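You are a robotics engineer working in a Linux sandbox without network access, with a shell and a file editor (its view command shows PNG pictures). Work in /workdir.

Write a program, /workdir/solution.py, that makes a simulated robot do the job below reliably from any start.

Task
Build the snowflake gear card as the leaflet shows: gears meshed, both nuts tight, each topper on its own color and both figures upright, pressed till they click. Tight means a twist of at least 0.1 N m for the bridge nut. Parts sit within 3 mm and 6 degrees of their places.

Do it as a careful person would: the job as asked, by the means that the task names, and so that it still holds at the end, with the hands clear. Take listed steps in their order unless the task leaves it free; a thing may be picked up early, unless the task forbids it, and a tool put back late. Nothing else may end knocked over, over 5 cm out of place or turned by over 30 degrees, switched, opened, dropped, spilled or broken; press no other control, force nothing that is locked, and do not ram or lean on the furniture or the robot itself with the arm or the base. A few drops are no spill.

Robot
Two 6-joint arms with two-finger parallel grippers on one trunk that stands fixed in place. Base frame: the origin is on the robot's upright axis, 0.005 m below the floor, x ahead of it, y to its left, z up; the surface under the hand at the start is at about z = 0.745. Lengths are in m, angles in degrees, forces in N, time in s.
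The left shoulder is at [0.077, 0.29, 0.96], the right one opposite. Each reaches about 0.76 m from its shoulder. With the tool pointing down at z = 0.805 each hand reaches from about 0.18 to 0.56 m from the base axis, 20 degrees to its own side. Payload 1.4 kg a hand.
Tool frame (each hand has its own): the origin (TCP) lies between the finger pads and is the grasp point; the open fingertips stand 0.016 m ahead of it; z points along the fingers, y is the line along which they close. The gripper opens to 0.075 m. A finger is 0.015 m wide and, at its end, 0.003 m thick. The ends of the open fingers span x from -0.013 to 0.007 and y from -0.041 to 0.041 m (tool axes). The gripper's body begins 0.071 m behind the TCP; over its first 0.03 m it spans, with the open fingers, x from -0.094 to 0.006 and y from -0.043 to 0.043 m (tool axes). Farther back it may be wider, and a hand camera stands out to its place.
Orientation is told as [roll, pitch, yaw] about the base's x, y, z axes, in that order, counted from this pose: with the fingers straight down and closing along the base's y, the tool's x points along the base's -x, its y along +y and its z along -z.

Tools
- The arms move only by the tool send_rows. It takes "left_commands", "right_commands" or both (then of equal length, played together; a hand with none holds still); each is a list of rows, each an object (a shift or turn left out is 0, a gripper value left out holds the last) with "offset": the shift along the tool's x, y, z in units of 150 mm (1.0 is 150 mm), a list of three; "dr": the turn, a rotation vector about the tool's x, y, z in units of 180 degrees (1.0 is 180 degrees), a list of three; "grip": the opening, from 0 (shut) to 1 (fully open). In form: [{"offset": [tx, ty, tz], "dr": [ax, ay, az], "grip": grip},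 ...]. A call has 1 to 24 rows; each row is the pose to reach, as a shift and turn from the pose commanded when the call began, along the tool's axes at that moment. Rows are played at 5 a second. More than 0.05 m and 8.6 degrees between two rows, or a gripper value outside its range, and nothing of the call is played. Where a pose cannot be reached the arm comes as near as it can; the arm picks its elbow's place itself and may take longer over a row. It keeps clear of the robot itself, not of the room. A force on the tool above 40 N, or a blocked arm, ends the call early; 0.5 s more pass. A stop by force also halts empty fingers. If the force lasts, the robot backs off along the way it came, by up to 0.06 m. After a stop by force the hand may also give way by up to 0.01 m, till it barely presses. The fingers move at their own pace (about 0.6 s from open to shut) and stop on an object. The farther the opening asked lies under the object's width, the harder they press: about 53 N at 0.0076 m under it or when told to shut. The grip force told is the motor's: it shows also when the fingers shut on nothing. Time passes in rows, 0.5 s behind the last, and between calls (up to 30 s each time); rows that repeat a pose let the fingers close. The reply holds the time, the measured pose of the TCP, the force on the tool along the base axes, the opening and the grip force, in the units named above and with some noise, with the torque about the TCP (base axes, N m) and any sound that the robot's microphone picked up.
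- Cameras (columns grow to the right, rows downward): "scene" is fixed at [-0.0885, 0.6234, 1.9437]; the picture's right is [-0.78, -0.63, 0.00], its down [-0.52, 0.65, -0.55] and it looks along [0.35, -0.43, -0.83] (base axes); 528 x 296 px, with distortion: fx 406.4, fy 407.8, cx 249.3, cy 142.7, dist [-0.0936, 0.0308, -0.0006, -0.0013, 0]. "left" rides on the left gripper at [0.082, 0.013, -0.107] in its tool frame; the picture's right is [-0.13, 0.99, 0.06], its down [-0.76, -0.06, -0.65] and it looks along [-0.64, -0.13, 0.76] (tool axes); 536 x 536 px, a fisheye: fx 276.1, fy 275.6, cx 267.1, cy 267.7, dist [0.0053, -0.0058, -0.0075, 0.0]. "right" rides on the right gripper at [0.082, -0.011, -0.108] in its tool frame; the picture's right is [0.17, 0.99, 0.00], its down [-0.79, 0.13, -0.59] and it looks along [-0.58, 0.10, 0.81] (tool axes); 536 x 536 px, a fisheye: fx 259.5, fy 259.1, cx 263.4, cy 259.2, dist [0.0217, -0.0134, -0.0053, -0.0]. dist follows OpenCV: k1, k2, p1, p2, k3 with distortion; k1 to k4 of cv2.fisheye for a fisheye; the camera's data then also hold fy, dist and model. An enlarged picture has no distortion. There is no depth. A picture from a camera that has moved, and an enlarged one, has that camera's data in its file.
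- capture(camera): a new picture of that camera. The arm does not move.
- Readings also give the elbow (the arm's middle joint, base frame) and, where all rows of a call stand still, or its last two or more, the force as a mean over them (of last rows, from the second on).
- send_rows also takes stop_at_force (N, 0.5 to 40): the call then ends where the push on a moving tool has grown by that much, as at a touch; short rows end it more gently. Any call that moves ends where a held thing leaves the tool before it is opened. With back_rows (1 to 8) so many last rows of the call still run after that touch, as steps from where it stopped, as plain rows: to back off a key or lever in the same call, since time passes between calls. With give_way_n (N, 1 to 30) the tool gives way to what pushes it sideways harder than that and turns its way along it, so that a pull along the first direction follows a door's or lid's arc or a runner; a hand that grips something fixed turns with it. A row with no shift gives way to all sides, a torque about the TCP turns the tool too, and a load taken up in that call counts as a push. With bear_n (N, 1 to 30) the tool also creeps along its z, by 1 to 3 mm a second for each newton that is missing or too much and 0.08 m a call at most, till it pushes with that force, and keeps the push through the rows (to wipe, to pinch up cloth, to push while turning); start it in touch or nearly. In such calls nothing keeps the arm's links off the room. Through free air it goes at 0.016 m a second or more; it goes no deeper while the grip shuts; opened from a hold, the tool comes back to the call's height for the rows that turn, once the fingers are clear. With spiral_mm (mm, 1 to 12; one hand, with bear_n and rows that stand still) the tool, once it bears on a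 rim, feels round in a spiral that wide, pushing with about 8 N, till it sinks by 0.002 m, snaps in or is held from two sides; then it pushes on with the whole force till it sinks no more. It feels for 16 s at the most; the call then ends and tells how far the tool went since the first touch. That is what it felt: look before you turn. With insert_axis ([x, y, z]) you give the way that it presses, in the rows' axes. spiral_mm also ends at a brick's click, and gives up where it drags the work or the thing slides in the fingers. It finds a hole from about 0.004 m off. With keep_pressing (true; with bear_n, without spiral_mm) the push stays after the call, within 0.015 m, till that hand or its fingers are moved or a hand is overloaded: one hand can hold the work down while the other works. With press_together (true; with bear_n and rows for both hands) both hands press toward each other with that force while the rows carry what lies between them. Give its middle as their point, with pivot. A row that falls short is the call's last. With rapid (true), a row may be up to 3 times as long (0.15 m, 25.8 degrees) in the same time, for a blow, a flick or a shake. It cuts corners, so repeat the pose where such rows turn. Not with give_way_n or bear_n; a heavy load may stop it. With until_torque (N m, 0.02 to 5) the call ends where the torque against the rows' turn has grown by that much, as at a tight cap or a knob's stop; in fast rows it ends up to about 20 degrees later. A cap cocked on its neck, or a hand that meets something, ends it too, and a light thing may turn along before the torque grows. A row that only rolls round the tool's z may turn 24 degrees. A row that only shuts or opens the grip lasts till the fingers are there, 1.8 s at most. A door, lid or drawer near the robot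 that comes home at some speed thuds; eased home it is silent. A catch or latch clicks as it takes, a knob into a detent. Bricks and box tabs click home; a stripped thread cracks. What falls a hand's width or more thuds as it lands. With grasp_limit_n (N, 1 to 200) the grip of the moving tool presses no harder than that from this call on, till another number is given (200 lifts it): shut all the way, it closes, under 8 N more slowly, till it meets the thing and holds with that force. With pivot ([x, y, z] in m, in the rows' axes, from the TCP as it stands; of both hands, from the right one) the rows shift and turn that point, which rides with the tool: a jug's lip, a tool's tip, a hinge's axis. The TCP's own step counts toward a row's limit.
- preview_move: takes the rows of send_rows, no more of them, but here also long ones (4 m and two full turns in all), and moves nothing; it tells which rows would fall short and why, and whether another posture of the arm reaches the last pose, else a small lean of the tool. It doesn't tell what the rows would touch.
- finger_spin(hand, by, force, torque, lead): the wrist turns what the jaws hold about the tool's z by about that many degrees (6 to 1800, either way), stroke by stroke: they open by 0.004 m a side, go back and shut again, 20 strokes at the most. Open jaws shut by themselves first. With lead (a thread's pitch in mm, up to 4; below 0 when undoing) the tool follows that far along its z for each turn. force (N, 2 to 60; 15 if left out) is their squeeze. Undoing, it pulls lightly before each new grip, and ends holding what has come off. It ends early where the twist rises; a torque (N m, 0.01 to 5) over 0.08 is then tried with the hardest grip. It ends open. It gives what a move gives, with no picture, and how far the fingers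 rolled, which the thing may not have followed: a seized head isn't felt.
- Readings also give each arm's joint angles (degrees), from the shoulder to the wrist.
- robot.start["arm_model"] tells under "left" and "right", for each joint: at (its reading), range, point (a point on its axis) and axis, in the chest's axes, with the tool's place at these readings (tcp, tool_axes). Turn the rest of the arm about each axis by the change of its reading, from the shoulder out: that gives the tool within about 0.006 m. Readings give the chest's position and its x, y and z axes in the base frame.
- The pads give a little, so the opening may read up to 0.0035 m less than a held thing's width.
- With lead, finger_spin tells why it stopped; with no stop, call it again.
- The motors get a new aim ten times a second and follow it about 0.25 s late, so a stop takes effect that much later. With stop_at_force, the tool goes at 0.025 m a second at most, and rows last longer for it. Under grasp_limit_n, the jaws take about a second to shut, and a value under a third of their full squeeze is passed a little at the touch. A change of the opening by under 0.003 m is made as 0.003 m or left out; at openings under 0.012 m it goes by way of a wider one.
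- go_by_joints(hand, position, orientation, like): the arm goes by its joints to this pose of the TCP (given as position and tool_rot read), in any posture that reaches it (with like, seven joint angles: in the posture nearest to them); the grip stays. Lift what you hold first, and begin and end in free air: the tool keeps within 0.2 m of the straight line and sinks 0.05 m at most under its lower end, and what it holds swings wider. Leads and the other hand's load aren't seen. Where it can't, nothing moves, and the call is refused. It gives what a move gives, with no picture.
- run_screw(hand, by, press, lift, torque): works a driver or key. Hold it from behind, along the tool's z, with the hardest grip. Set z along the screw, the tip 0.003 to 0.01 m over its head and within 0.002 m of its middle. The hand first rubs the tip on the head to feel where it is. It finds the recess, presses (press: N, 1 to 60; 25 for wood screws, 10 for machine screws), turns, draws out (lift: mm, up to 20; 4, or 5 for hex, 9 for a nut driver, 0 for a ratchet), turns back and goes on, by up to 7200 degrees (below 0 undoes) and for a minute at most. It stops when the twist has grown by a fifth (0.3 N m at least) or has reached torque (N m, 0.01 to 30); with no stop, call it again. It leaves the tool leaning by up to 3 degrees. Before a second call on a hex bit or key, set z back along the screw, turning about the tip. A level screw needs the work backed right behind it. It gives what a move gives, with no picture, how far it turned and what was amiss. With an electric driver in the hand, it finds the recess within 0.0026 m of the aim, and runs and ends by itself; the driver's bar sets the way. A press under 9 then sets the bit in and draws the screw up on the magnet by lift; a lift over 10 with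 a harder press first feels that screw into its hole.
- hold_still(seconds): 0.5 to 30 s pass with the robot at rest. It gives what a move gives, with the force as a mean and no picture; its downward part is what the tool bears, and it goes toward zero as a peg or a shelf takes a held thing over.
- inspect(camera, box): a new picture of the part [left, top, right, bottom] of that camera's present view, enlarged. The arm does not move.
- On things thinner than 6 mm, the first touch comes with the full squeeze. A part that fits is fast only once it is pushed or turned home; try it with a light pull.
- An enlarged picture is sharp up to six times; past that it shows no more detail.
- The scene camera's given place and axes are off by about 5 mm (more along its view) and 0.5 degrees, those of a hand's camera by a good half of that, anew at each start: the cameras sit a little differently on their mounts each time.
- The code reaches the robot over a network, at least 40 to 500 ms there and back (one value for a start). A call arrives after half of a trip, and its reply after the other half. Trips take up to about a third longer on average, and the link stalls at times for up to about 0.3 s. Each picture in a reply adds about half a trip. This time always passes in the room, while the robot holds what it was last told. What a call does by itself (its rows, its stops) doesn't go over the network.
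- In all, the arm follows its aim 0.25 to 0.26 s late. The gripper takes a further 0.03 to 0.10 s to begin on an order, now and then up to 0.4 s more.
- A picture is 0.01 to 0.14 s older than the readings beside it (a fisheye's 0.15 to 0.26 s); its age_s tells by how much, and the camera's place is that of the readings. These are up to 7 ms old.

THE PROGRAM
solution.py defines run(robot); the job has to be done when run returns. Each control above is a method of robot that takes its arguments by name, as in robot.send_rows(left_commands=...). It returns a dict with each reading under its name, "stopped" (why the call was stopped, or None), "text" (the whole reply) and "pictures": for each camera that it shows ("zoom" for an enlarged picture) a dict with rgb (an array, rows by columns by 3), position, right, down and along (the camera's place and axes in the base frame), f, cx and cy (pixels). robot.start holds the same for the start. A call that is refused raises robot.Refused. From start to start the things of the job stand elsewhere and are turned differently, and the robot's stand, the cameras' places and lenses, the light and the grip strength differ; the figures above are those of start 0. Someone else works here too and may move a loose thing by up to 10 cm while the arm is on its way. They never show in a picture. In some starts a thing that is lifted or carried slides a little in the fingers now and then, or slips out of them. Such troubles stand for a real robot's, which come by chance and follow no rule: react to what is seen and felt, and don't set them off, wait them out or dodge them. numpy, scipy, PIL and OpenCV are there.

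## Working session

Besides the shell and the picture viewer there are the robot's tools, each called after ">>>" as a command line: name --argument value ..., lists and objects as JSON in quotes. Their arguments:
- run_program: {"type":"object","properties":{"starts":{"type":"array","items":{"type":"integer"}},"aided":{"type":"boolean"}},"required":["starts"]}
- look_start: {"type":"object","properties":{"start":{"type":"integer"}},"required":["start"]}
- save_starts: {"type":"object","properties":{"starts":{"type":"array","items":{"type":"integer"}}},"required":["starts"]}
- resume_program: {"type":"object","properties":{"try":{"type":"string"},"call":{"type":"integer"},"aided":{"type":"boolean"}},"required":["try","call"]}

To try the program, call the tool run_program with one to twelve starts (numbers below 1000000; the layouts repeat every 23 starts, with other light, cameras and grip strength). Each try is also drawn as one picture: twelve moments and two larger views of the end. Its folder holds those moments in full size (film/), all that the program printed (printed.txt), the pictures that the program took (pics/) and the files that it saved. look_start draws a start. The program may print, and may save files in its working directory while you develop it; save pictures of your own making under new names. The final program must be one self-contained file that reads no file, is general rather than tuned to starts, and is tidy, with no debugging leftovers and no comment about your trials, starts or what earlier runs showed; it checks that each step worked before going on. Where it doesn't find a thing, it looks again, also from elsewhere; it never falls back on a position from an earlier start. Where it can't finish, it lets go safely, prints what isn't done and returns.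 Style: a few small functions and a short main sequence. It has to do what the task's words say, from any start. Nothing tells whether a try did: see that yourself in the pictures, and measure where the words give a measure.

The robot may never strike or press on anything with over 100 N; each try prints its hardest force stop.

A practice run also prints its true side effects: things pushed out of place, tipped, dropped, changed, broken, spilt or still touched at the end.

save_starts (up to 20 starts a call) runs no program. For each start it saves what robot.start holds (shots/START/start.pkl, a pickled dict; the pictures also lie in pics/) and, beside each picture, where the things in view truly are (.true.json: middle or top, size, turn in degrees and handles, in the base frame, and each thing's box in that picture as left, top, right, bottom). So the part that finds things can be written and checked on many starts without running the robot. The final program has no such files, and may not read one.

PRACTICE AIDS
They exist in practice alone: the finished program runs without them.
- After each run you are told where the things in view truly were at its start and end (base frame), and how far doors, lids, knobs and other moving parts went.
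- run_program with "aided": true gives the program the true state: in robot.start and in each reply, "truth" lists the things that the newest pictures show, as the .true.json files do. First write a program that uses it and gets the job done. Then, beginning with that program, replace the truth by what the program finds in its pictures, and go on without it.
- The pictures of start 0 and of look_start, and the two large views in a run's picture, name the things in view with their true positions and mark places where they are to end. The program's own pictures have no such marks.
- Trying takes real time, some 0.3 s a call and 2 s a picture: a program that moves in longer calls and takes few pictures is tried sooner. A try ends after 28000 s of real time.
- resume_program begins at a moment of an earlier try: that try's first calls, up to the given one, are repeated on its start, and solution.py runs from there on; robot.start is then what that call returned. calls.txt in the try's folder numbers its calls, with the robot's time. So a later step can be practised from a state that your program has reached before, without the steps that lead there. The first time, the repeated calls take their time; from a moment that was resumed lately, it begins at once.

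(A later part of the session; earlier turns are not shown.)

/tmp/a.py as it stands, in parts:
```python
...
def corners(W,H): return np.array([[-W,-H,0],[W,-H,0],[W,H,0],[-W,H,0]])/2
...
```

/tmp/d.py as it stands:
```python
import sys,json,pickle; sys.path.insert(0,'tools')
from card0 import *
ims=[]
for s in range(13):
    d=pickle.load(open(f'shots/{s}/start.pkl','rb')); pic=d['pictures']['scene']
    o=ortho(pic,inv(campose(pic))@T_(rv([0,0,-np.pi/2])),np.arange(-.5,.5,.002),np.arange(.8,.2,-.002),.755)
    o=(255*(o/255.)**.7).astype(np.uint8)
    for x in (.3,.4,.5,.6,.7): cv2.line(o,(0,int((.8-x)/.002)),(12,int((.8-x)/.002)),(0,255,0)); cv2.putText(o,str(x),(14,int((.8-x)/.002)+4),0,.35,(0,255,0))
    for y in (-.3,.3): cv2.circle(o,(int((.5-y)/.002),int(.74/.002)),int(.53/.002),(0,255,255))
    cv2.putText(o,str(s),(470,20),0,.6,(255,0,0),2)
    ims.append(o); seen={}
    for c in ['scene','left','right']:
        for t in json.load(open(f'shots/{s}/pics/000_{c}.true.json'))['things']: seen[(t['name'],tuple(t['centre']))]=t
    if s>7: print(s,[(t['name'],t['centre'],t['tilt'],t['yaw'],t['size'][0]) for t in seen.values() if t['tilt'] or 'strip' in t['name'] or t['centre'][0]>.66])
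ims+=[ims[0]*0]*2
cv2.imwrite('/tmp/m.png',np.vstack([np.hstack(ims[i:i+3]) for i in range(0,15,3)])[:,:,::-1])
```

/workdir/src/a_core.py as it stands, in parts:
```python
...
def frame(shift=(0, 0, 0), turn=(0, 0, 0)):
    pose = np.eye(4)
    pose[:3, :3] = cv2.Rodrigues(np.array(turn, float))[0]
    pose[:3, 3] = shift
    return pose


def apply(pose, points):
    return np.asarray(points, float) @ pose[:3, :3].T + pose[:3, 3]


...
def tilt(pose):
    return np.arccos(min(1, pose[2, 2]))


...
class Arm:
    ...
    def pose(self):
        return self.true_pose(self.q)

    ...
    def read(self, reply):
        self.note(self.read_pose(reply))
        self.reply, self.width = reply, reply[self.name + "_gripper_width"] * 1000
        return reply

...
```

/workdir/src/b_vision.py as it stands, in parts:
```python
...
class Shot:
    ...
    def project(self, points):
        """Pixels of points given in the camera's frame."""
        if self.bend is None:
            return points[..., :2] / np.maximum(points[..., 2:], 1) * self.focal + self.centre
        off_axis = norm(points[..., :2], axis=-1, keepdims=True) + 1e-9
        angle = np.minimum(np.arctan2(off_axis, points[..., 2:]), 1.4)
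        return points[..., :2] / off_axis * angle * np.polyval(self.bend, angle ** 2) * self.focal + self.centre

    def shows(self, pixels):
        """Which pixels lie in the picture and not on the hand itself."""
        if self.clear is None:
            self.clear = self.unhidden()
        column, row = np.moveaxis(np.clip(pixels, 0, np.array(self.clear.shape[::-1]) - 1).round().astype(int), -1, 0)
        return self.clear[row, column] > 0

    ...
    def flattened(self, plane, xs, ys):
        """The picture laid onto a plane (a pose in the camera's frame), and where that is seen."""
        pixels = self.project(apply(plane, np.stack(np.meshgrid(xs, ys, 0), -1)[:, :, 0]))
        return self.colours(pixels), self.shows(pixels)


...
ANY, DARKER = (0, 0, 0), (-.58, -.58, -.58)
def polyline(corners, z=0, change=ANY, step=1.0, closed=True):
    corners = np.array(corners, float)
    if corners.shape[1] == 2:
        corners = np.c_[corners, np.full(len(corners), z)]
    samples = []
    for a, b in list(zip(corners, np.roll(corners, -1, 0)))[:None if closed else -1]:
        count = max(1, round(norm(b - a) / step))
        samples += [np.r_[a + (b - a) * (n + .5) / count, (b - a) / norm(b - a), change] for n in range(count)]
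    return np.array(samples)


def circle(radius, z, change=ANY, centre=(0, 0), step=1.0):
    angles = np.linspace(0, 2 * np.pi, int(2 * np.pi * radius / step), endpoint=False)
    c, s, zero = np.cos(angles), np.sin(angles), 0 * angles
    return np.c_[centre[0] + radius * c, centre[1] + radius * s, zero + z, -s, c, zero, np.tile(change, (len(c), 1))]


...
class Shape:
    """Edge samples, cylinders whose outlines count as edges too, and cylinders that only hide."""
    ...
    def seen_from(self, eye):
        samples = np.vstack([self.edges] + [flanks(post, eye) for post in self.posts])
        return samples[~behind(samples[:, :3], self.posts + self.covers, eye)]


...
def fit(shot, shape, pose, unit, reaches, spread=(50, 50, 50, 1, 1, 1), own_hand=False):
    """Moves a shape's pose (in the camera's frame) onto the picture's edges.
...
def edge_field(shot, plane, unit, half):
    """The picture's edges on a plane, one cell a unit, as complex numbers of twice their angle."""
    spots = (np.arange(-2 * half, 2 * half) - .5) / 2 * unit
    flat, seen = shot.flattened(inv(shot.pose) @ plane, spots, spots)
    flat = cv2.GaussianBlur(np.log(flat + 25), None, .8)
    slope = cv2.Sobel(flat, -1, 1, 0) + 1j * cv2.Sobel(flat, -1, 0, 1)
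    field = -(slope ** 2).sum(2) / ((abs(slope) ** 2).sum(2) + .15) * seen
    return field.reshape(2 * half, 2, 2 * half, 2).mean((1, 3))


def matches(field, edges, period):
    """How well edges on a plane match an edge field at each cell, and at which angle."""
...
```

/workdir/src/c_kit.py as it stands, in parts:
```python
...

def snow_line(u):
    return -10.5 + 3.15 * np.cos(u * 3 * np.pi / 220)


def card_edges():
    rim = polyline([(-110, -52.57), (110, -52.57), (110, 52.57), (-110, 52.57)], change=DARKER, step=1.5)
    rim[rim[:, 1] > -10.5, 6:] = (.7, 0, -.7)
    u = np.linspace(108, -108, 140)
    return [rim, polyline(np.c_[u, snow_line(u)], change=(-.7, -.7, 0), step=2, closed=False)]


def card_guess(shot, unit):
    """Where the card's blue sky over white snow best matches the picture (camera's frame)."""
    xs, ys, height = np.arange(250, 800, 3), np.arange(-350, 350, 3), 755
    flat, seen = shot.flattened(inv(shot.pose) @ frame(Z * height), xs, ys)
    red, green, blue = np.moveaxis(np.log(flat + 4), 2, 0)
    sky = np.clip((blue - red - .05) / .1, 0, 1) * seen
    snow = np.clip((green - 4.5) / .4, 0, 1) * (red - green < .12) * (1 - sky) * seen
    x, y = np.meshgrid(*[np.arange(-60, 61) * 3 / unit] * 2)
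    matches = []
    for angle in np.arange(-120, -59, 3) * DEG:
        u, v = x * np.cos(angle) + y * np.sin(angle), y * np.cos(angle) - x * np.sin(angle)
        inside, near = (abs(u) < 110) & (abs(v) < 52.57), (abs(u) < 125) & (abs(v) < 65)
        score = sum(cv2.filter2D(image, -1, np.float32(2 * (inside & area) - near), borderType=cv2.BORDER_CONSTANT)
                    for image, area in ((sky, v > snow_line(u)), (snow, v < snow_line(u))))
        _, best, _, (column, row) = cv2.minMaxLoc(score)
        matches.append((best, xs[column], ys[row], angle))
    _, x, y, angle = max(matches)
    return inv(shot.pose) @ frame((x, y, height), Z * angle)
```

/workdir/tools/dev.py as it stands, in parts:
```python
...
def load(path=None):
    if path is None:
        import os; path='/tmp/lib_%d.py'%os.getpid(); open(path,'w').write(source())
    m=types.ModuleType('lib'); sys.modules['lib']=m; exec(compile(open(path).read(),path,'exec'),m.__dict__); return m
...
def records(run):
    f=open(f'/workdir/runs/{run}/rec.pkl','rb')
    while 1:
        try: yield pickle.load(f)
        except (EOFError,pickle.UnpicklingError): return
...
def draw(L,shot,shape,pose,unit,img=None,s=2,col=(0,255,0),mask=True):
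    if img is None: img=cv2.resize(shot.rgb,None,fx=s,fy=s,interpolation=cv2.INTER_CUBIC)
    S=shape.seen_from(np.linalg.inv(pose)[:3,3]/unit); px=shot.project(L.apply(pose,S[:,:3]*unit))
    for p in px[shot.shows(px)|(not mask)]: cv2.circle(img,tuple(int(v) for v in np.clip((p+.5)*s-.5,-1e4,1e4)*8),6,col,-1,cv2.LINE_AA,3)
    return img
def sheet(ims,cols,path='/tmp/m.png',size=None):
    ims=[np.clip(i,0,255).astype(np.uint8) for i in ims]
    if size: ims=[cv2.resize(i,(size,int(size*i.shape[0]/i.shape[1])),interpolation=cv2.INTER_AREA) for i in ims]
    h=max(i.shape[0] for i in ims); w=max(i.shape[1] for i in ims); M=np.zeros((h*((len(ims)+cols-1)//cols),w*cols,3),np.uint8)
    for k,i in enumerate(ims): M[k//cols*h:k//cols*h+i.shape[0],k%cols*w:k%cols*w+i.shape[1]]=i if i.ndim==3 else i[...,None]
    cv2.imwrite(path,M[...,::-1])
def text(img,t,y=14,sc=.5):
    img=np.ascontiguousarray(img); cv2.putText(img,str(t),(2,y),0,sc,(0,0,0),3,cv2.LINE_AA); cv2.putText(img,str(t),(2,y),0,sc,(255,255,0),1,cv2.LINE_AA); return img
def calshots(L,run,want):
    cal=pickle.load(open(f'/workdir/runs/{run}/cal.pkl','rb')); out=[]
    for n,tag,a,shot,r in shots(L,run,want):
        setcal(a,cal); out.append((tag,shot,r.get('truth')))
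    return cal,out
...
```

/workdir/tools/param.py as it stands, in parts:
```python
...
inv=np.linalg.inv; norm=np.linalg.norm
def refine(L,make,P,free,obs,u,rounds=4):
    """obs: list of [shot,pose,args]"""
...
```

```bash
cd /workdir && cat tools/dev.py tools/param.py; cat /tmp/t8.py; cat solution.py
```

```text
import sys,pickle,glob,types,cv2,time,traceback,numpy as np
cv2.setNumThreads(1)
np.set_printoptions(suppress=True,linewidth=220,precision=2)
def source(): return ''.join(open(f).read() for f in sorted(glob.glob('/workdir/src/[a-z]_*.py'))).rstrip()+'\n'
def load(path=None):
    if path is None:
        import os; path='/tmp/lib_%d.py'%os.getpid(); open(path,'w').write(source())
    m=types.ModuleType('lib'); sys.modules['lib']=m; exec(compile(open(path).read(),path,'exec'),m.__dict__); return m
def pack(r):
    r=dict(r)
    if r.get('pictures'): r['pictures']={k:dict(p,rgb=cv2.imencode('.png',p['rgb'],[cv2.IMWRITE_PNG_COMPRESSION,1])[1].tobytes()) for k,p in r['pictures'].items()}
    return r
def unpack(r):
    r=dict(r)
    if r.get('pictures'): r['pictures']={k:dict(p,rgb=cv2.imdecode(np.frombuffer(p['rgb'],np.uint8),1)) for k,p in r['pictures'].items()}
    return r
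class Rec:
    def __init__(s,robot):
        s.robot=robot; s.start=robot.start; s.Refused=robot.Refused; s.f=open('rec.pkl','wb'); s.n=0; s.tag=None; s.t=0
        pickle.dump(('start',{},pack(robot.start),None),s.f); s.out=open('log.txt','w')
    def log(s,*a): print('%d|%.0f'%(s.n,s.t),*a,file=s.out,flush=True)
    def __getattr__(s,name):
        def call(**kw):
            s.n+=1
            try: r=getattr(s.robot,name)(**kw)
            except s.Refused as e:
                pickle.dump((name,kw,{'refused':str(e)},s.tag),s.f); s.log('REFUSED',name,e); raise
            s.t=r.get('time_s',s.t)
            pickle.dump((name,kw,pack(r),s.tag),s.f); s.f.flush()
            if name not in('preview_move','capture','inspect'):
                for l in r['text'].split('\n'):
                    if not l.startswith(('left_','right_','time_s','chest','left joints allow','right joints allow')): s.log('TEXT',l)
            return r
        return call
def records(run):
    f=open(f'/workdir/runs/{run}/rec.pkl','rb')
    while 1:
        try: yield pickle.load(f)
        except (EOFError,pickle.UnpicklingError): return
class Fake:
    class Refused(Exception): pass
    def __init__(s,start): s.start=unpack(start)
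def shots(L,run,want=lambda tag:True):
    """yield (n, tag, arm, shot or None, reply)"""
    it=records(run); robot=Fake(next(it)[2]); arms={h:L.Arm(robot,h) for h in('left','right')}
    for n,(name,kw,r,tag) in enumerate(it,1):
        h=kw.get('camera') or kw.get('hand') or ('left' if 'left_commands' in kw else 'right')
        if h not in arms: continue
        a=arms[h]
        if h+'_position' in r: a.read(r)
        if r.get('pictures') and want(tag): yield n,tag,a,a.shot(list(unpack(r)['pictures'].values())[0]),r
def draw(L,shot,shape,pose,unit,img=None,s=2,col=(0,255,0),mask=True):
    if img is None: img=cv2.resize(shot.rgb,None,fx=s,fy=s,interpolation=cv2.INTER_CUBIC)
    S=shape.seen_from(np.linalg.inv(pose)[:3,3]/unit); px=shot.project(L.apply(pose,S[:,:3]*unit))
    for p in px[shot.shows(px)|(not mask)]: cv2.circle(img,tuple(int(v) for v in np.clip((p+.5)*s-.5,-1e4,1e4)*8),6,col,-1,cv2.LINE_AA,3)
    return img
def sheet(ims,cols,path='/tmp/m.png',size=None):
    ims=[np.clip(i,0,255).astype(np.uint8) for i in ims]
    if size: ims=[cv2.resize(i,(size,int(size*i.shape[0]/i.shape[1])),interpolation=cv2.INTER_AREA) for i in ims]
    h=max(i.shape[0] for i in ims); w=max(i.shape[1] for i in ims); M=np.zeros((h*((len(ims)+cols-1)//cols),w*cols,3),np.uint8)
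    for k,i in enumerate(ims): M[k//cols*h:k//cols*h+i.shape[0],k%cols*w:k%cols*w+i.shape[1]]=i if i.ndim==3 else i[...,None]
    cv2.imwrite(path,M[...,::-1])
def text(img,t,y=14,sc=.5):
    img=np.ascontiguousarray(img); cv2.putText(img,str(t),(2,y),0,sc,(0,0,0),3,cv2.LINE_AA); cv2.putText(img,str(t),(2,y),0,sc,(255,255,0),1,cv2.LINE_AA); return img
def calshots(L,run,want):
    cal=pickle.load(open(f'/workdir/runs/{run}/cal.pkl','rb')); out=[]
    for n,tag,a,shot,r in shots(L,run,want):
        setcal(a,cal); out.append((tag,shot,r.get('truth')))
    return cal,out
def setcal(a,cal):
    for k,v in zip(('errors','mount','drift','fade'),cal['arms'][a.name]): setattr(a,k,v)
def getcal(arms): return {a.name:(a.errors,a.mount,a.drift,a.fade) for a in arms}
from dev import *
inv=np.linalg.inv; norm=np.linalg.norm
def refine(L,make,P,free,obs,u,rounds=4):
    """obs: list of [shot,pose,args]"""
    for it in range(rounds):
        rows=[];res=[];ws=[]; n=len(obs); sh=[]
        for i,o in enumerate(obs):
            s,T,args=o; shape=make(P,*args)
            T,share=L.fit(s,shape,T,u,(8,5,3,2) if it==0 else (3,2),(20,20,20,.3,.3,.3)); o[1]=T; sh.append(share)
            eye=inv(T)[:3,3]/u
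            def samples(P):
                x=make(P,*args); return np.vstack([x.edges]+[L.flanks(p,eye) for p in x.posts])
            S0=samples(P); m=~L.behind(S0[:,:3],shape.posts+shape.covers,eye)&s.shows(s.project(L.apply(T,S0[:,:3]*u)))
            e,nr,st,rise=L.find_edges(s,T@np.diag([u,u,u,1]),S0[m],4)
            f=lambda pts:((s.project(L.apply(T,pts))-e)*nr).sum(1)
            pts=S0[m,:3]*u; r=f(pts); pull=np.stack([f(pts+.01*a)-r for a in np.eye(3)],1)/.01
            J=np.zeros((len(r),len(free)+7*n))
            for k,name in enumerate(free):
                for d in(1e-6,-1e-6):
                    S1=samples({**P,name:P[name]+d})
                    if len(S1)==len(S0): J[:,k]=(f(S1[m,:3]*u)-r)/d
            J[:,len(free)+7*i:len(free)+7*i+7]=np.c_[pull,np.cross(pts,pull),-rise]
            rows.append(J);res.append(r-.3*rise);ws.append(np.clip(st/4,0,1))
        J=np.vstack(rows);r=np.concatenate(res);w0=np.concatenate(ws);x=np.zeros(J.shape[1])
        pr=np.r_[np.ones(len(free)),np.tile([.01,.01,.01,100,100,100,40],n)]
        for wd in(4,3,2,1.5,1.5):
            w=w0/(1+((r+J@x)/wd)**2)**2; x=np.linalg.solve(J.T*w@J+np.diag(pr),-J.T@(w*r))
        for k,name in enumerate(free): P[name]=round(P[name]+x[k],3)
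        for i,o in enumerate(obs): d=x[len(free)+7*i:]; o[1]=o[1]@L.frame(d[:3],d[3:6])
    print({k:float(round(v,2)) for k,v in P.items()}); print(' share',np.array(sh),'\n bleed',x[len(free)+6::7]+.3)
    return P
import sys; sys.path.insert(0,'/workdir/tools')
from param import *
L=load(); from lib import *
cal,S=calshots(L,'013_start0',lambda t:t[0]=='part'); u=cal['unit']
def gear(P,N):
    tooth=[(N+P['rr'],P['wr']),(N+P['rp'],P['wp']),(N+P['ra'],P['wa'])]
    tooth=np.array([complex(r,-w) for r,w in tooth]+[complex(r,w) for r,w in tooth[::-1]])
    o=np.outer(np.exp(2j*np.pi*np.arange(N)/N),tooth).ravel()
    return Shape([polyline(np.c_[o.real,o.imag],P['h'],step=.9),circle(P['hub'],P['h'],step=.5),circle(P['r3'],P['top'],step=.4),circle(P['r2'],P['z2'],step=.4)],[(0,0,P['hub'],P['h'],14),(0,0,P['r2'],P['z2'],18.2)])
def ring(P): return Shape([circle(P['rt'],P['h'],step=.4),circle(P['hole'],P['h'],step=.3),circle(P['r'],0,step=.8)],[(0,0,P['r'],0,P['h']-.01)])
def topper(P):
    E=[]
    for k in range(6):
        w=np.exp(1j*k*np.pi/3)
        for a,b in[(1,3.6),(6,P['arm'])]+[(P['fork']+1.3*np.exp(s*1j*P['ang']),P['fork']+2.7*np.exp(s*1j*P['ang'])) for s in(1,-1)]:
            for a,b in((a,b),(b,a)):
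                n=-1j*(b-a)/abs(b-a)*P['w']; q=np.array([a+n,b+n])*w
                E.append(polyline(np.c_[q.real,q.imag],P['h'],DARKER,.9,False))
    return Shape(E+[circle(P['rt'],P['zt'],step=.7),circle(P['r'],P['z0'],step=.7)],[(0,0,P['r'],P['z0'],P['zt']-.01)])
T=dict(red=11,green=17,yellow=12,blue=18,pink=13,teal=15)
jobs=[('gear',gear,dict(rr=-2.6,wr=1.28,rp=.2,wp=.98,ra=1.85,wa=.5,h=4.65,hub=4.4,r3=1.9,top=18.9,r2=2.65,z2=15.1),'rr wr wp rp ra wa hub r3 h r2 z2'),
('spacer',ring,dict(rt=6.2,r=6.2,h=9.3,hole=2.65),'r hole h'),('nut',ring,dict(rt=9.05,r=9.2,h=9.3,hole=2.65),'r hole h'),
('topper',topper,dict(arm=8.2,fork=4.5,ang=.785,w=.42,h=8.9,rt=10.43,zt=8.6,r=10.43,z0=3.6),'fork ang w zt r z0')]
ims=[]
for key,make,P,free in jobs:
    obs=[];tt=[]
    for t,s,_ in S:
        if key not in t[1]: continue
        args=(T[t[1].split()[0]],) if key=='gear' else ()
        E=make(P,*args).edges; E=E[abs(E[:,2]-P['h'])<.5]
        plane=frame((*t[2][:2],751.5+P['h']*u)); F=edge_field(s,plane,u,40)
        sc,an=matches(F,E,2*np.pi/args[0] if args else np.pi/3 if key=='topper' else 0)
        sc[:22]=sc[-22:]=0; sc[:,:22]=sc[:,-22:]=0
        r,c=np.unravel_index(sc.argmax(),sc.shape); tt.append((t[1],sc.max()))
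        obs.append([s,inv(s.pose)@plane@frame(np.array([c-40,r-40,-P['h']])*u,Z*an[r,c]),args])
    print(key,np.array([x[1] for x in tt])); refine(L,make,P,free.split(),obs,u)
    for i,(s,Tc,args) in enumerate(obs):
        W=s.pose@Tc; print('  ',tt[i][0],W[:3,3],'tilt %.1f'%(tilt(W)/DEG),end='\n' if i%3==2 else '')
        if i in(1,2,5):
            im=draw(L,s,make(P,*args),Tc,u,s=2); c=(s.project(apply(Tc,(0,0,8)))*2).astype(int).clip(300,772); ims.append(im[c[1]-300:c[1]+300,c[0]-300:c[0]+300][::-1,::-1])
sheet(ims,4,size=480)
import sys; sys.path.insert(0,'/workdir/tools')
from dev import *
def run(robot):
    L=load(); R=Rec(robot); D=L.DEG; inv=np.linalg.inv
    B=L.Bench(R); cal=pickle.load(open('/workdir/runs/014_start5/cal.pkl','rb')); C=B.card=cal['card']; B.unit=cal['unit']
    for a in B.arms:
        a.errors,a.mount=cal['arms'][a.name]; a.resync(a.solve(L.hand_pose((300,420*a.side,960),25*D*a.side,0)))
    a=B.arms[0]; R.tag=('x',)
    W=np.array([[-28,47,-21,-45,-24,-52],[-29,60,-52,-21,-15,-50],[-45,60,-52,-21,-15,-50],[-15,60,-52,-21,-15,-50],[-15,47,-21,-45,-24,-52]])*D
    a.swing(a.true_pose(W[0]))
    for q0,q1 in zip(W,W[1:]):
        for s in np.linspace(0,1,9):
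            a.swing(a.true_pose(q0+(q1-q0)*s)); sh=a.look()
            T,share=L.fit(sh,L.Shape(L.card_edges()),inv(sh.pose)@C,B.unit,(24,16,12,8,4,2,2)); G=sh.pose@T
            R.log((a.q/D).round(),'%.2f'%share,(G[:3,3]-C[:3,3]).round(1),(L.rotvec(G@inv(C))/D).round(1),a.reply['left_position'],'lag',((a.aim-a.q)/D).round(1),'dq',(np.array(a.reply['left_joint angles'])[[0,1,3,4,5,6]]*(-1,1,1,1,1,1)-(0,0,90,90,90,0)-a.q/D).round(1))
```

View /workdir/start0/pics/000_scene.png

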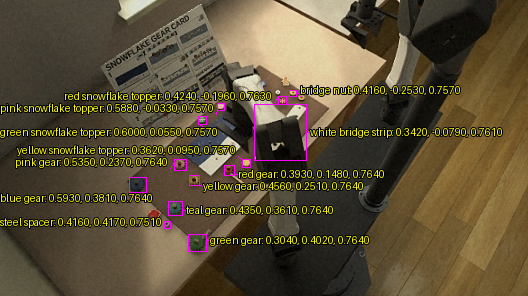

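```bash
cd /workdir && cat > /tmp/v1.py <<'E'
import sys; sys.path.insert(0,'/workdir/tools')
from param import *
L=load(); from lib import *
cal,S=calshots(L,'013_start0',lambda t:t[0]=='part'); u=cal['unit']
print(u,cal['card'])
print([(i,t[1]) for i,(t,s,_) in enumerate(S)][::3])
sheet([text(S[i][1].rgb[::-1,::-1],i) for i in list(range(15,27))],4,size=480)
st=next(records('013_start0'))[2]
for t in st['truth']: print(t)
E
python /tmp/v1.py
```

```text
1.3636773452609972 [[ -0.04   1.     0.   490.87]
 [ -1.    -0.04   0.    55.74]
 [  0.     0.     1.   759.15]
 [  0.     0.     0.     1.  ]]
[(0, 'bridge nut'), (3, 'teal snowflake topper'), (6, 'steel spacer'), (9, 'blue snowflake topper'), (12, 'red snowflake topper'), (15, 'white bridge strip'), (18, 'white bridge strip'), (21, 'white bridge strip'), (24, 'white bridge strip'), (27, 'pink snowflake topper'), (30, 'green snowflake topper'), (33, 'yellow snowflake topper'), (36, 'red gear'), (39, 'pink gear'), (42, 'yellow gear'), (45, 'teal gear'), (48, 'blue gear'), (51, 'green gear'), (54, 'steel spacer'), (57, 'mug'), (60, 'ginger')]
{'name': 'red gear', 'centre': [0.393, 0.148, 0.764], 'size': [0.035, 0.035, 0.026], 'yaw': 86.0, 'tilt': 0, 'foot_top_z': [0.751, 0.777]}
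{'name': 'green gear', 'centre': [0.304, 0.402, 0.764], 'size': [0.051, 0.052, 0.026], 'yaw': 102.0, 'tilt': 0, 'foot_top_z': [0.751, 0.777]}
{'name': 'yellow gear', 'centre': [0.456, 0.251, 0.764], 'size': [0.038, 0.038, 0.026], 'yaw': 113.0, 'tilt': 0, 'foot_top_z': [0.751, 0.777]}
{'name': 'blue gear', 'centre': [0.593, 0.381, 0.764], 'size': [0.054, 0.054, 0.026], 'yaw': 57.0, 'tilt': 0, 'foot_top_z': [0.751, 0.777]}
{'name': 'pink gear', 'centre': [0.535, 0.237, 0.764], 'size': [0.04, 0.041, 0.026], 'yaw': 17.0, 'tilt': 0, 'foot_top_z': [0.751, 0.777]}
{'name': 'teal gear', 'centre': [0.435, 0.361, 0.764], 'size': [0.046, 0.046, 0.026], 'yaw': -36.0, 'tilt': 0, 'foot_top_z': [0.751, 0.777]}
{'name': 'steel spacer', 'centre': [0.416, 0.417, 0.751], 'size': [0.017, 0.017, 0.013], 'yaw': -76.0, 'tilt': 0, 'foot_top_z': [0.745, 0.758]}
{'name': 'steel spacer', 'centre': [0.462, -0.218, 0.757], 'size': [0.017, 0.017, 0.013], 'yaw': -163.0, 'tilt': 0, 'foot_top_z': [0.751, 0.763]}
{'name': 'white bridge strip', 'centre': [0.342, -0.079, 0.761], 'size': [0.296, 0.044, 0.004], 'yaw': -84.0, 'tilt': 3, 'foot_top_z': [0.751, 0.77]}
{'name': 'red snowflake topper', 'centre': [0.424, -0.196, 0.763], 'size': [0.029, 0.029, 0.024], 'yaw': -26.0, 'tilt': 0, 'foot_top_z': [0.751, 0.774]}
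{'name': 'green snowflake topper', 'centre': [0.6, 0.055, 0.757], 'size': [0.029, 0.029, 0.012], 'yaw': -173.0, 'tilt': 0, 'foot_top_z': [0.751, 0.763]}
{'name': 'yellow snowflake topper', 'centre': [0.362, 0.095, 0.757], 'size': [0.029, 0.029, 0.012], 'yaw': -108.0, 'tilt': 0, 'foot_top_z': [0.751, 0.763]}
{'name': 'blue snowflake topper', 'centre': [0.535, -0.215, 0.757], 'size': [0.029, 0.029, 0.012], 'yaw': 169.0, 'tilt': 0, 'foot_top_z': [0.751, 0.763]}
{'name': 'pink snowflake topper', 'centre': [0.588, -0.033, 0.757], 'size': [0.029, 0.029, 0.012], 'yaw': 84.0, 'tilt': 0, 'foot_top_z': [0.751, 0.763]}
{'name': 'teal snowflake topper', 'centre': [0.601, -0.239, 0.757], 'size': [0.029, 0.029, 0.012], 'yaw': -85.0, 'tilt': 0, 'foot_top_z': [0.751, 0.763]}
{'name': 'bridge nut', 'centre': [0.416, -0.253, 0.757], 'size': [0.025, 0.025, 0.013], 'yaw': -5.0, 'tilt': 0, 'foot_top_z': [0.751, 0.763]}
```

View /tmp/m.png

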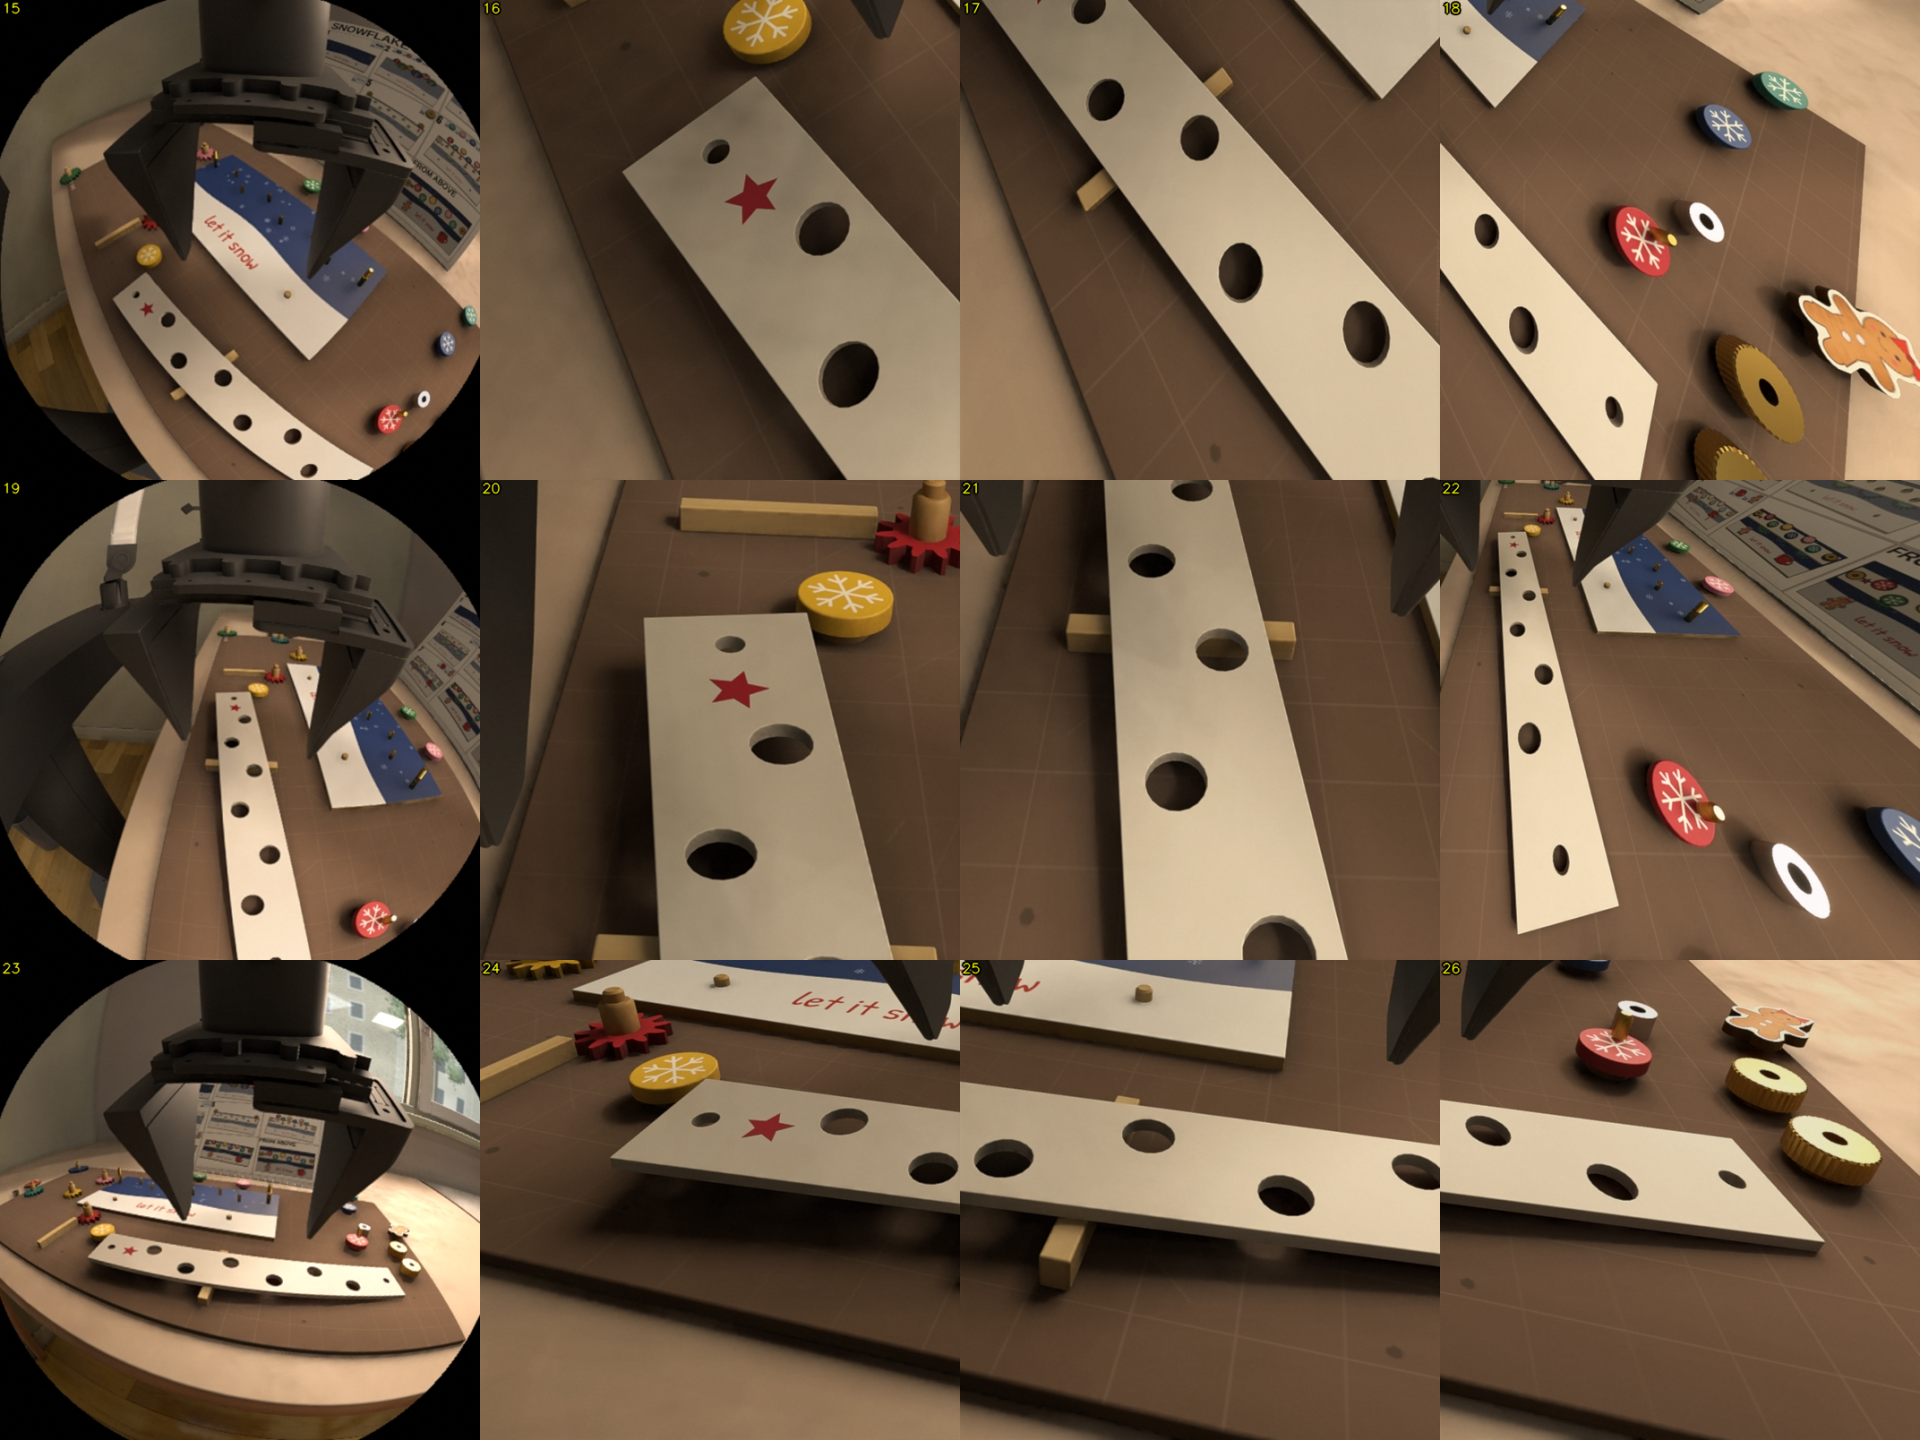

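```bash
cd /workdir && cat > /tmp/t9.py <<'E'
import sys; sys.path.insert(0,'/workdir/tools')
from param import *
L=load(); from lib import *
cal,S=calshots(L,'013_start0',lambda t:t[0]=='part'); u=cal['unit']
PINS=[(-68.24,26.42),(-42.59,14.0),(-15.84,26.42),(12.03,14.0),(40.95,26.42),(66.64,14.0)]
def strip(P):
    star=P['su']+1j*P['sv']+np.where(np.arange(10)%2,P['s1'],P['s2'])*1j*np.exp(1j*np.arange(10)*np.pi/5)
    return Shape([polyline([(-P['l'],-P['w']),(P['l2'],-P['w']),(P['l2'],P['w2']),(-P['l'],P['w2'])],3.1,DARKER,2),polyline(np.c_[star.real,star.imag],3.1)]+
      [circle(P['big'],3.1,centre=(x,y-20.21)) for x,y in PINS]+[circle(P['small'],3.1,centre=(s*P['st'],0),step=.6) for s in(1,-1)])
P=dict(l=108.25,l2=108.25,w=16.28,w2=16.28,big=5.2,small=2.65,st=98.5,su=-84,sv=0,s1=2.3,s2=5.5)
obs=[]
W=frame((342,-79,761),Z*-84*DEG)@frame(turn=Y*3*DEG)@frame(Z*-2.1)
for i in(15,19,23):
    s=S[i][1]; T,sh=fit(s,strip(P),inv(s.pose)@W,u,(16,12,8,4,2,2)); print(sh,(s.pose@T)[:3,3])
    for j in range(4): obs.append([S[i+j][1],T,()])
refine(L,strip,P,list(P),obs,u)
ims=[draw(L,s,strip(P),T,u,s=1)[::-1,::-1] for s,T,_ in obs[1::4]]
for s,T,_ in obs: print((s.pose@T)[:3,3],tilt(s.pose@T)/DEG)
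s=S[20][1]
for z in(751.5,760,761):
    f,_=s.flattened(inv(s.pose)@frame(Z*z),np.arange(290,410,.25),np.arange(90,210,.25)); f[::40]*=.7; f[:,::40]*=.7; ims.append(f)
sheet(ims,3)
E
python /tmp/t9.py
```

```text
0.8827433628318584 [341.63 -74.56 761.4 ]
0.8768267223382046 [342.83 -74.31 762.42]
0.9307116104868914 [342.85 -73.46 763.07]
{'l': 108.75, 'l2': 108.67, 'w': 16.28, 'w2': 16.24, 'big': 5.5, 'small': 2.88, 'st': 98.62, 'su': -84.07, 'sv': -0.04, 's1': 2.68, 's2': 6.18}
 share [0.94 0.99 0.98 1.   0.94 1.   0.99 0.97 0.97 0.99 1.   1.  ] 
 bleed [0.53 0.42 0.41 0.34 0.52 0.27 0.3  0.48 0.46 0.24 0.13 0.19]
[341.68 -74.49 760.93] 3.23640357465548
[341.66 -73.91 761.56] 3.220808879959014
[341.59 -74.13 761.47] 3.188835205352043
[341.64 -74.1  762.08] 3.5804811661947933
[342.93 -73.99 761.86] 3.337030740624202
[342.44 -73.6  762.27] 3.3156682359236176
[342.44 -73.8  762.4 ] 3.319430021396696
[342.75 -73.82 761.92] 3.3399468321500616
[343.16 -73.46 762.82] 3.3665167506802045
[343.24 -73.04 763.06] 3.3826070178748133
[342.99 -73.12 763.4 ] 3.249177962440234
[343.4  -73.29 763.08] 3.328786596008013
```

View /tmp/m.png

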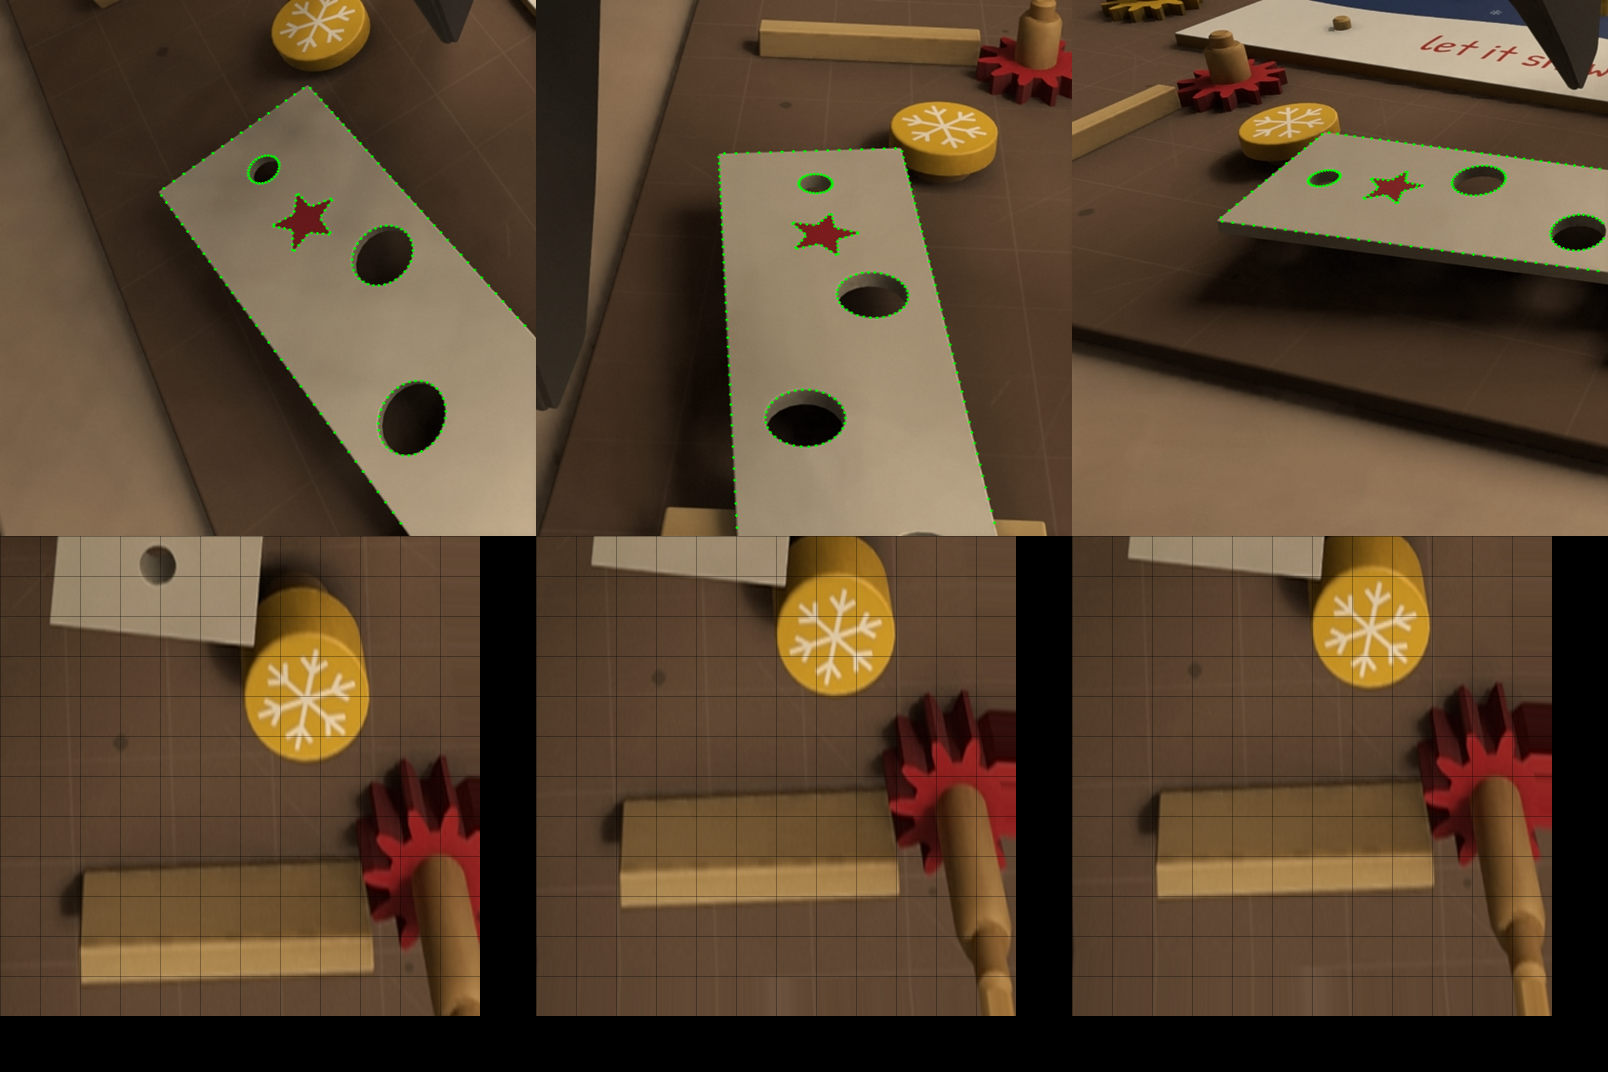

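```bash
cd /workdir && python - <<'E'
s=open('src/c_kit.py').read()
head,rest=s.split('def snow_line',1)
rest='def snow_line'+rest
card,guess=rest.split('def card_guess',1)
kit='''COLOURS = ["red", "green", "yellow", "blue", "pink", "teal"]
TEETH = [11, 17, 12, 18, 13, 15]
PINS = [(-68.24, 26.42), (-42.59, 14), (-15.84, 26.42), (12.03, 14), (40.95, 26.42), (66.64, 14)]
STUDS = [(-98.5, 20.2), (98.5, 20.2)]
PEGS = [(-66, -31.05), (66, -31.05)]
MUG_OUTLINE = [(12.3, 11.3), (10.6, 12.5), (7.7, 13.6), (3, 14.5), (.1, 14.6), (-5.4, 14.2), (-8, 13.6), (-10.6, 12.4),
               (-12.8, 10.8), (-13.4, 9.7), (-13.8, 8.2), (-13.6, 2.8), (-11.8, -6), (-11.4, -10.7), (-10.9, -11.7),
               (-9.4, -13), (-7.1, -13.8), (-2, -14.6), (4, -14.4), (6.8, -14), (9.2, -13), (11, -11.5), (12, -9.8),
               (14.6, -8.4), (17.1, -6.2), (18.4, -3.9), (18.8, -2), (18.8, .4), (18, 2.6), (16.9, 4), (14.6, 5.4),
               (14, 6.2), (13.6, 9.4)]
MAN_OUTLINE = [(6.9, 16.9), (6.1, 16.8), (3.4, 15.5), (.4, 15.5), (-1.7, 16.8), (-3.1, 16.6), (-4, 14.4), (-6.2, 12.3),
               (-7.2, 10.3), (-7.6, 8.1), (-7.2, 4.4), (-8.1, 3.3), (-10.3, 2.5), (-11.5, 1), (-11.7, -1.1), (-11, -2.7),
               (-9.8, -3.7), (-7.5, -4.3), (-6.6, -6), (-8.5, -10.9), (-8, -14.3), (-6.7, -16.3), (-4.5, -17),
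               (-2.1, -16.4), (-.6, -15.1), (.9, -15.1), (2.3, -16.4), (4.7, -17), (6.7, -16.2), (8.2, -14.3),
               (8.6, -10.9), (6.6, -6.1), (7.6, -4.3), (9.5, -3.9), (11, -2.7), (11.7, -.9), (11.5, .9), (10.2, 2.6),
               (7.8, 3.5), (7, 4.6), (7.6, 7.5), (7.4, 9.2), (7.8, 10.5), (7.8, 16.1)]


class Kind(Shape):
    """A kind of part. Its edges at height `face`, around `mark`, tell it apart; they repeat after a turn by `period`."""

    def __init__(self, name, face, period, solids, edges, posts=(), mark=(0, 0)):
        super().__init__(edges, posts)
        self.name, self.period, self.solids, self.mark = name, period, solids, np.array([*mark, face])
        around = self.edges - np.r_[self.mark, np.zeros(6)]
        self.pattern = around[(abs(around[:, 2]) < .5) & (norm(around[:, :2], axis=1) < 30)]


'''+card+'''def gear_kind(colour, teeth):
    flank = teeth + np.array([-2.45 + 1.53j, .15 + 1.29j, 2 + .56j])
    rim = np.outer(np.exp(2j * np.pi * np.arange(teeth) / teeth), np.r_[flank.conj(), flank[::-1]]).ravel()
    hub = [(0, 0, 4.65, 4.75, 14.2), (0, 0, 2.72, 15.2, 18.4)]
    return Kind(colour + " gear", 4.75, 2 * np.pi / teeth, [(0, 0, teeth + 2, 0, 4.75), (0, 0, 4.65, 4.75, 19.1)],
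                [polyline(rim, 4.75, step=.9), circle(2.72, 15.2, step=.4), circle(2.03, 19.1, step=.4)], hub)


def topper_kind():
    forks = [4.66 + np.array([1.3, 2.7]) * np.exp(.82j * side) for side in (1, -1)]
    strokes = [np.multiply(stroke, np.exp(1j * n * np.pi / 3))[::way]
               for stroke in [(1, 3.6), (6, 8.2)] + forks for n in range(6) for way in (1, -1)]
    flake = [polyline(ends - .41j * np.sign(np.diff(ends)), 8.9, DARKER, .9, False) for ends in strokes]
    return Kind("topper", 8.9, np.pi / 3, [(0, 0, 10.45, 0, 8.9)],
                flake + [circle(10.3, 8.73, step=.7), circle(10.45, 4.05, step=.7)], [(0, 0, 10.45, 4.05, 8.72)])


def strip_kind():
    star = -84.05 + np.tile((6.18j, 2.68j), 5) * np.exp(1j * np.arange(10) * np.pi / 5)
    holes = [circle(5.5, 3.1, centre=(u, v - 20.2)) for u, v in PINS] + [circle(2.88, 3.1, ANY, (u, 0), .6) for u, _ in STUDS]
    return Kind("strip", 3.1, 2 * np.pi, [(0, 0, 0, 0, 3.1, 108.6, 16.26)],
                [rectangle(108.6, 16.26, 3.1, DARKER, 2), polyline(star, 3.1)] + holes, mark=(-84, 0))


def figure_kind(name, outline, solids):
    return Kind(name, 8, 2 * np.pi, solids, [polyline(outline, 8, DARKER, .6)])


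GEARS = [gear_kind(*gear) for gear in zip(COLOURS, TEETH)]
TOPPER, STRIP = topper_kind(), strip_kind()
SPACER = Kind("spacer", 9.3, 0, [(0, 0, 6.2, 0, 9.3)],
              [circle(6.2, 9.3, step=.4), circle(2.65, 9.3, step=.3), circle(6.2, 0, step=.8)], [(0, 0, 6.2, 0, 9.29)])
NUT = Kind("nut", 9.3, 0, [(0, 0, 9.3, 0, 9.3)],
           [circle(8.8, 9.3, step=.4), circle(2.6, 9.3, step=.2), circle(9.2, 2.3, step=.8)], [(0, 0, 9.2, 2.3, 8.8)])
MAN = figure_kind("gingerbread man", MAN_OUTLINE, [(0, 0, 3, 0, 8, 5.6, 14), (0, -.5, 3.5, 0, 8, 8.2, 0)])
MUG = figure_kind("mug", MUG_OUTLINE, [(0, 0, 6, 0, 8, 7.8, 8.6), (12, -1, 7, 0, 8)])
STICK = Kind("stick", 7, np.pi, [(0, 0, 0, 0, 7, 25.3, 3.1)], [rectangle(25.3, 3.1, 7)])
KINDS = [STRIP, *GEARS, MAN, MUG, TOPPER, NUT, SPACER, STICK]


# ---------------------------------------------------------------- finding things

def card_guess'''+guess
kit=kit.replace('''polyline([(-110, -52.57), (110, -52.57), (110, 52.57), (-110, 52.57)], change=DARKER, step=1.5)''','rectangle(110, 52.57, 0, DARKER, 1.5)')
open('src/c_kit.py','w').write(head+kit)
s=open('src/b_vision.py').read()
s=s.replace('''    corners = np.array(corners, float)
    if corners.shape[1] == 2:''','''    corners = np.c_[corners.real, corners.imag] if np.iscomplexobj(corners) else np.array(corners, float)
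    if corners.shape[1] == 2:''')
s=s.replace('''def circle(radius''','''def rectangle(x, y, *style):
    return polyline([(-x, -y), (x, -y), (x, y), (-x, y)], *style)


def circle(radius''')
s=s.replace("return field.reshape(2 * half, 2, 2 * half, 2).mean((1, 3))","return field.reshape(2 * half, 2, 2 * half, 2).mean((1, 3)).astype(np.complex64)")
open('src/b_vision.py','w').write(s)
E
cat > /tmp/d1.py <<'E'
import sys; sys.path.insert(0,'/workdir/tools')
from param import *
L=load(); from lib import *
out={}
for st in map(int,sys.argv[2:]):
    cal,S=calshots(L,f'014_start{st}',lambda t:t[0]=='tile'); u=cal['unit']; C=cal['card']; t0=time.time(); rows=[]
    for i,(t,s,_) in enumerate(S):
        plane=frame((*t[1][:2],C[2,3]+2*u)); half=108
        F=edge_field(s,plane,u,half)
        for k in KINDS:
            sc,an=matches(F,k.pattern,k.period)
            pk=np.argwhere((sc==ndimage.maximum_filter(sc,15))&(sc>.2))
            for r,c in sorted(pk,key=lambda p:-sc[tuple(p)])[:8]:
                W=plane@frame(np.array([c-half,r-half,0])*u,Z*an[r,c])@frame(-k.mark*u)
                T,sh=fit(s,k,inv(s.pose)@W,u,(6,4,3,2,2),(9,9,2,.03,.03,.3))
                E=k.seen_from(inv(T)[:3,3]/u); vis=s.shows(s.project(apply(T,E[:,:3]*u))).mean()
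                rows.append((i,k.name,float(sc[r,c]),sh,vis,s.pose@T,W))
    print(st,len(rows),time.time()-t0); out[st]=rows
pickle.dump(out,open(sys.argv[1],'wb'))
E
export OMP_NUM_THREADS=1; python /tmp/d1.py /tmp/da.pkl 0 1 2 3 4 5 6 & python /tmp/d1.py /tmp/db.pkl 7 8 9 10 11 12; wait
```

```text
7 1220 13.49513053894043
8 1232 13.61208200454712
9 1156 14.002179384231567
10 1157 13.993750810623169
11 1183 14.470536231994629
12 1190 14.594455480575562
0 1277 13.824977397918701
1 1222 13.688151121139526
2 1231 14.486055612564087
3 1245 14.442855834960938
4 1241 14.835847616195679
5 1123 13.729071140289307
6 1235 14.777162551879883
```

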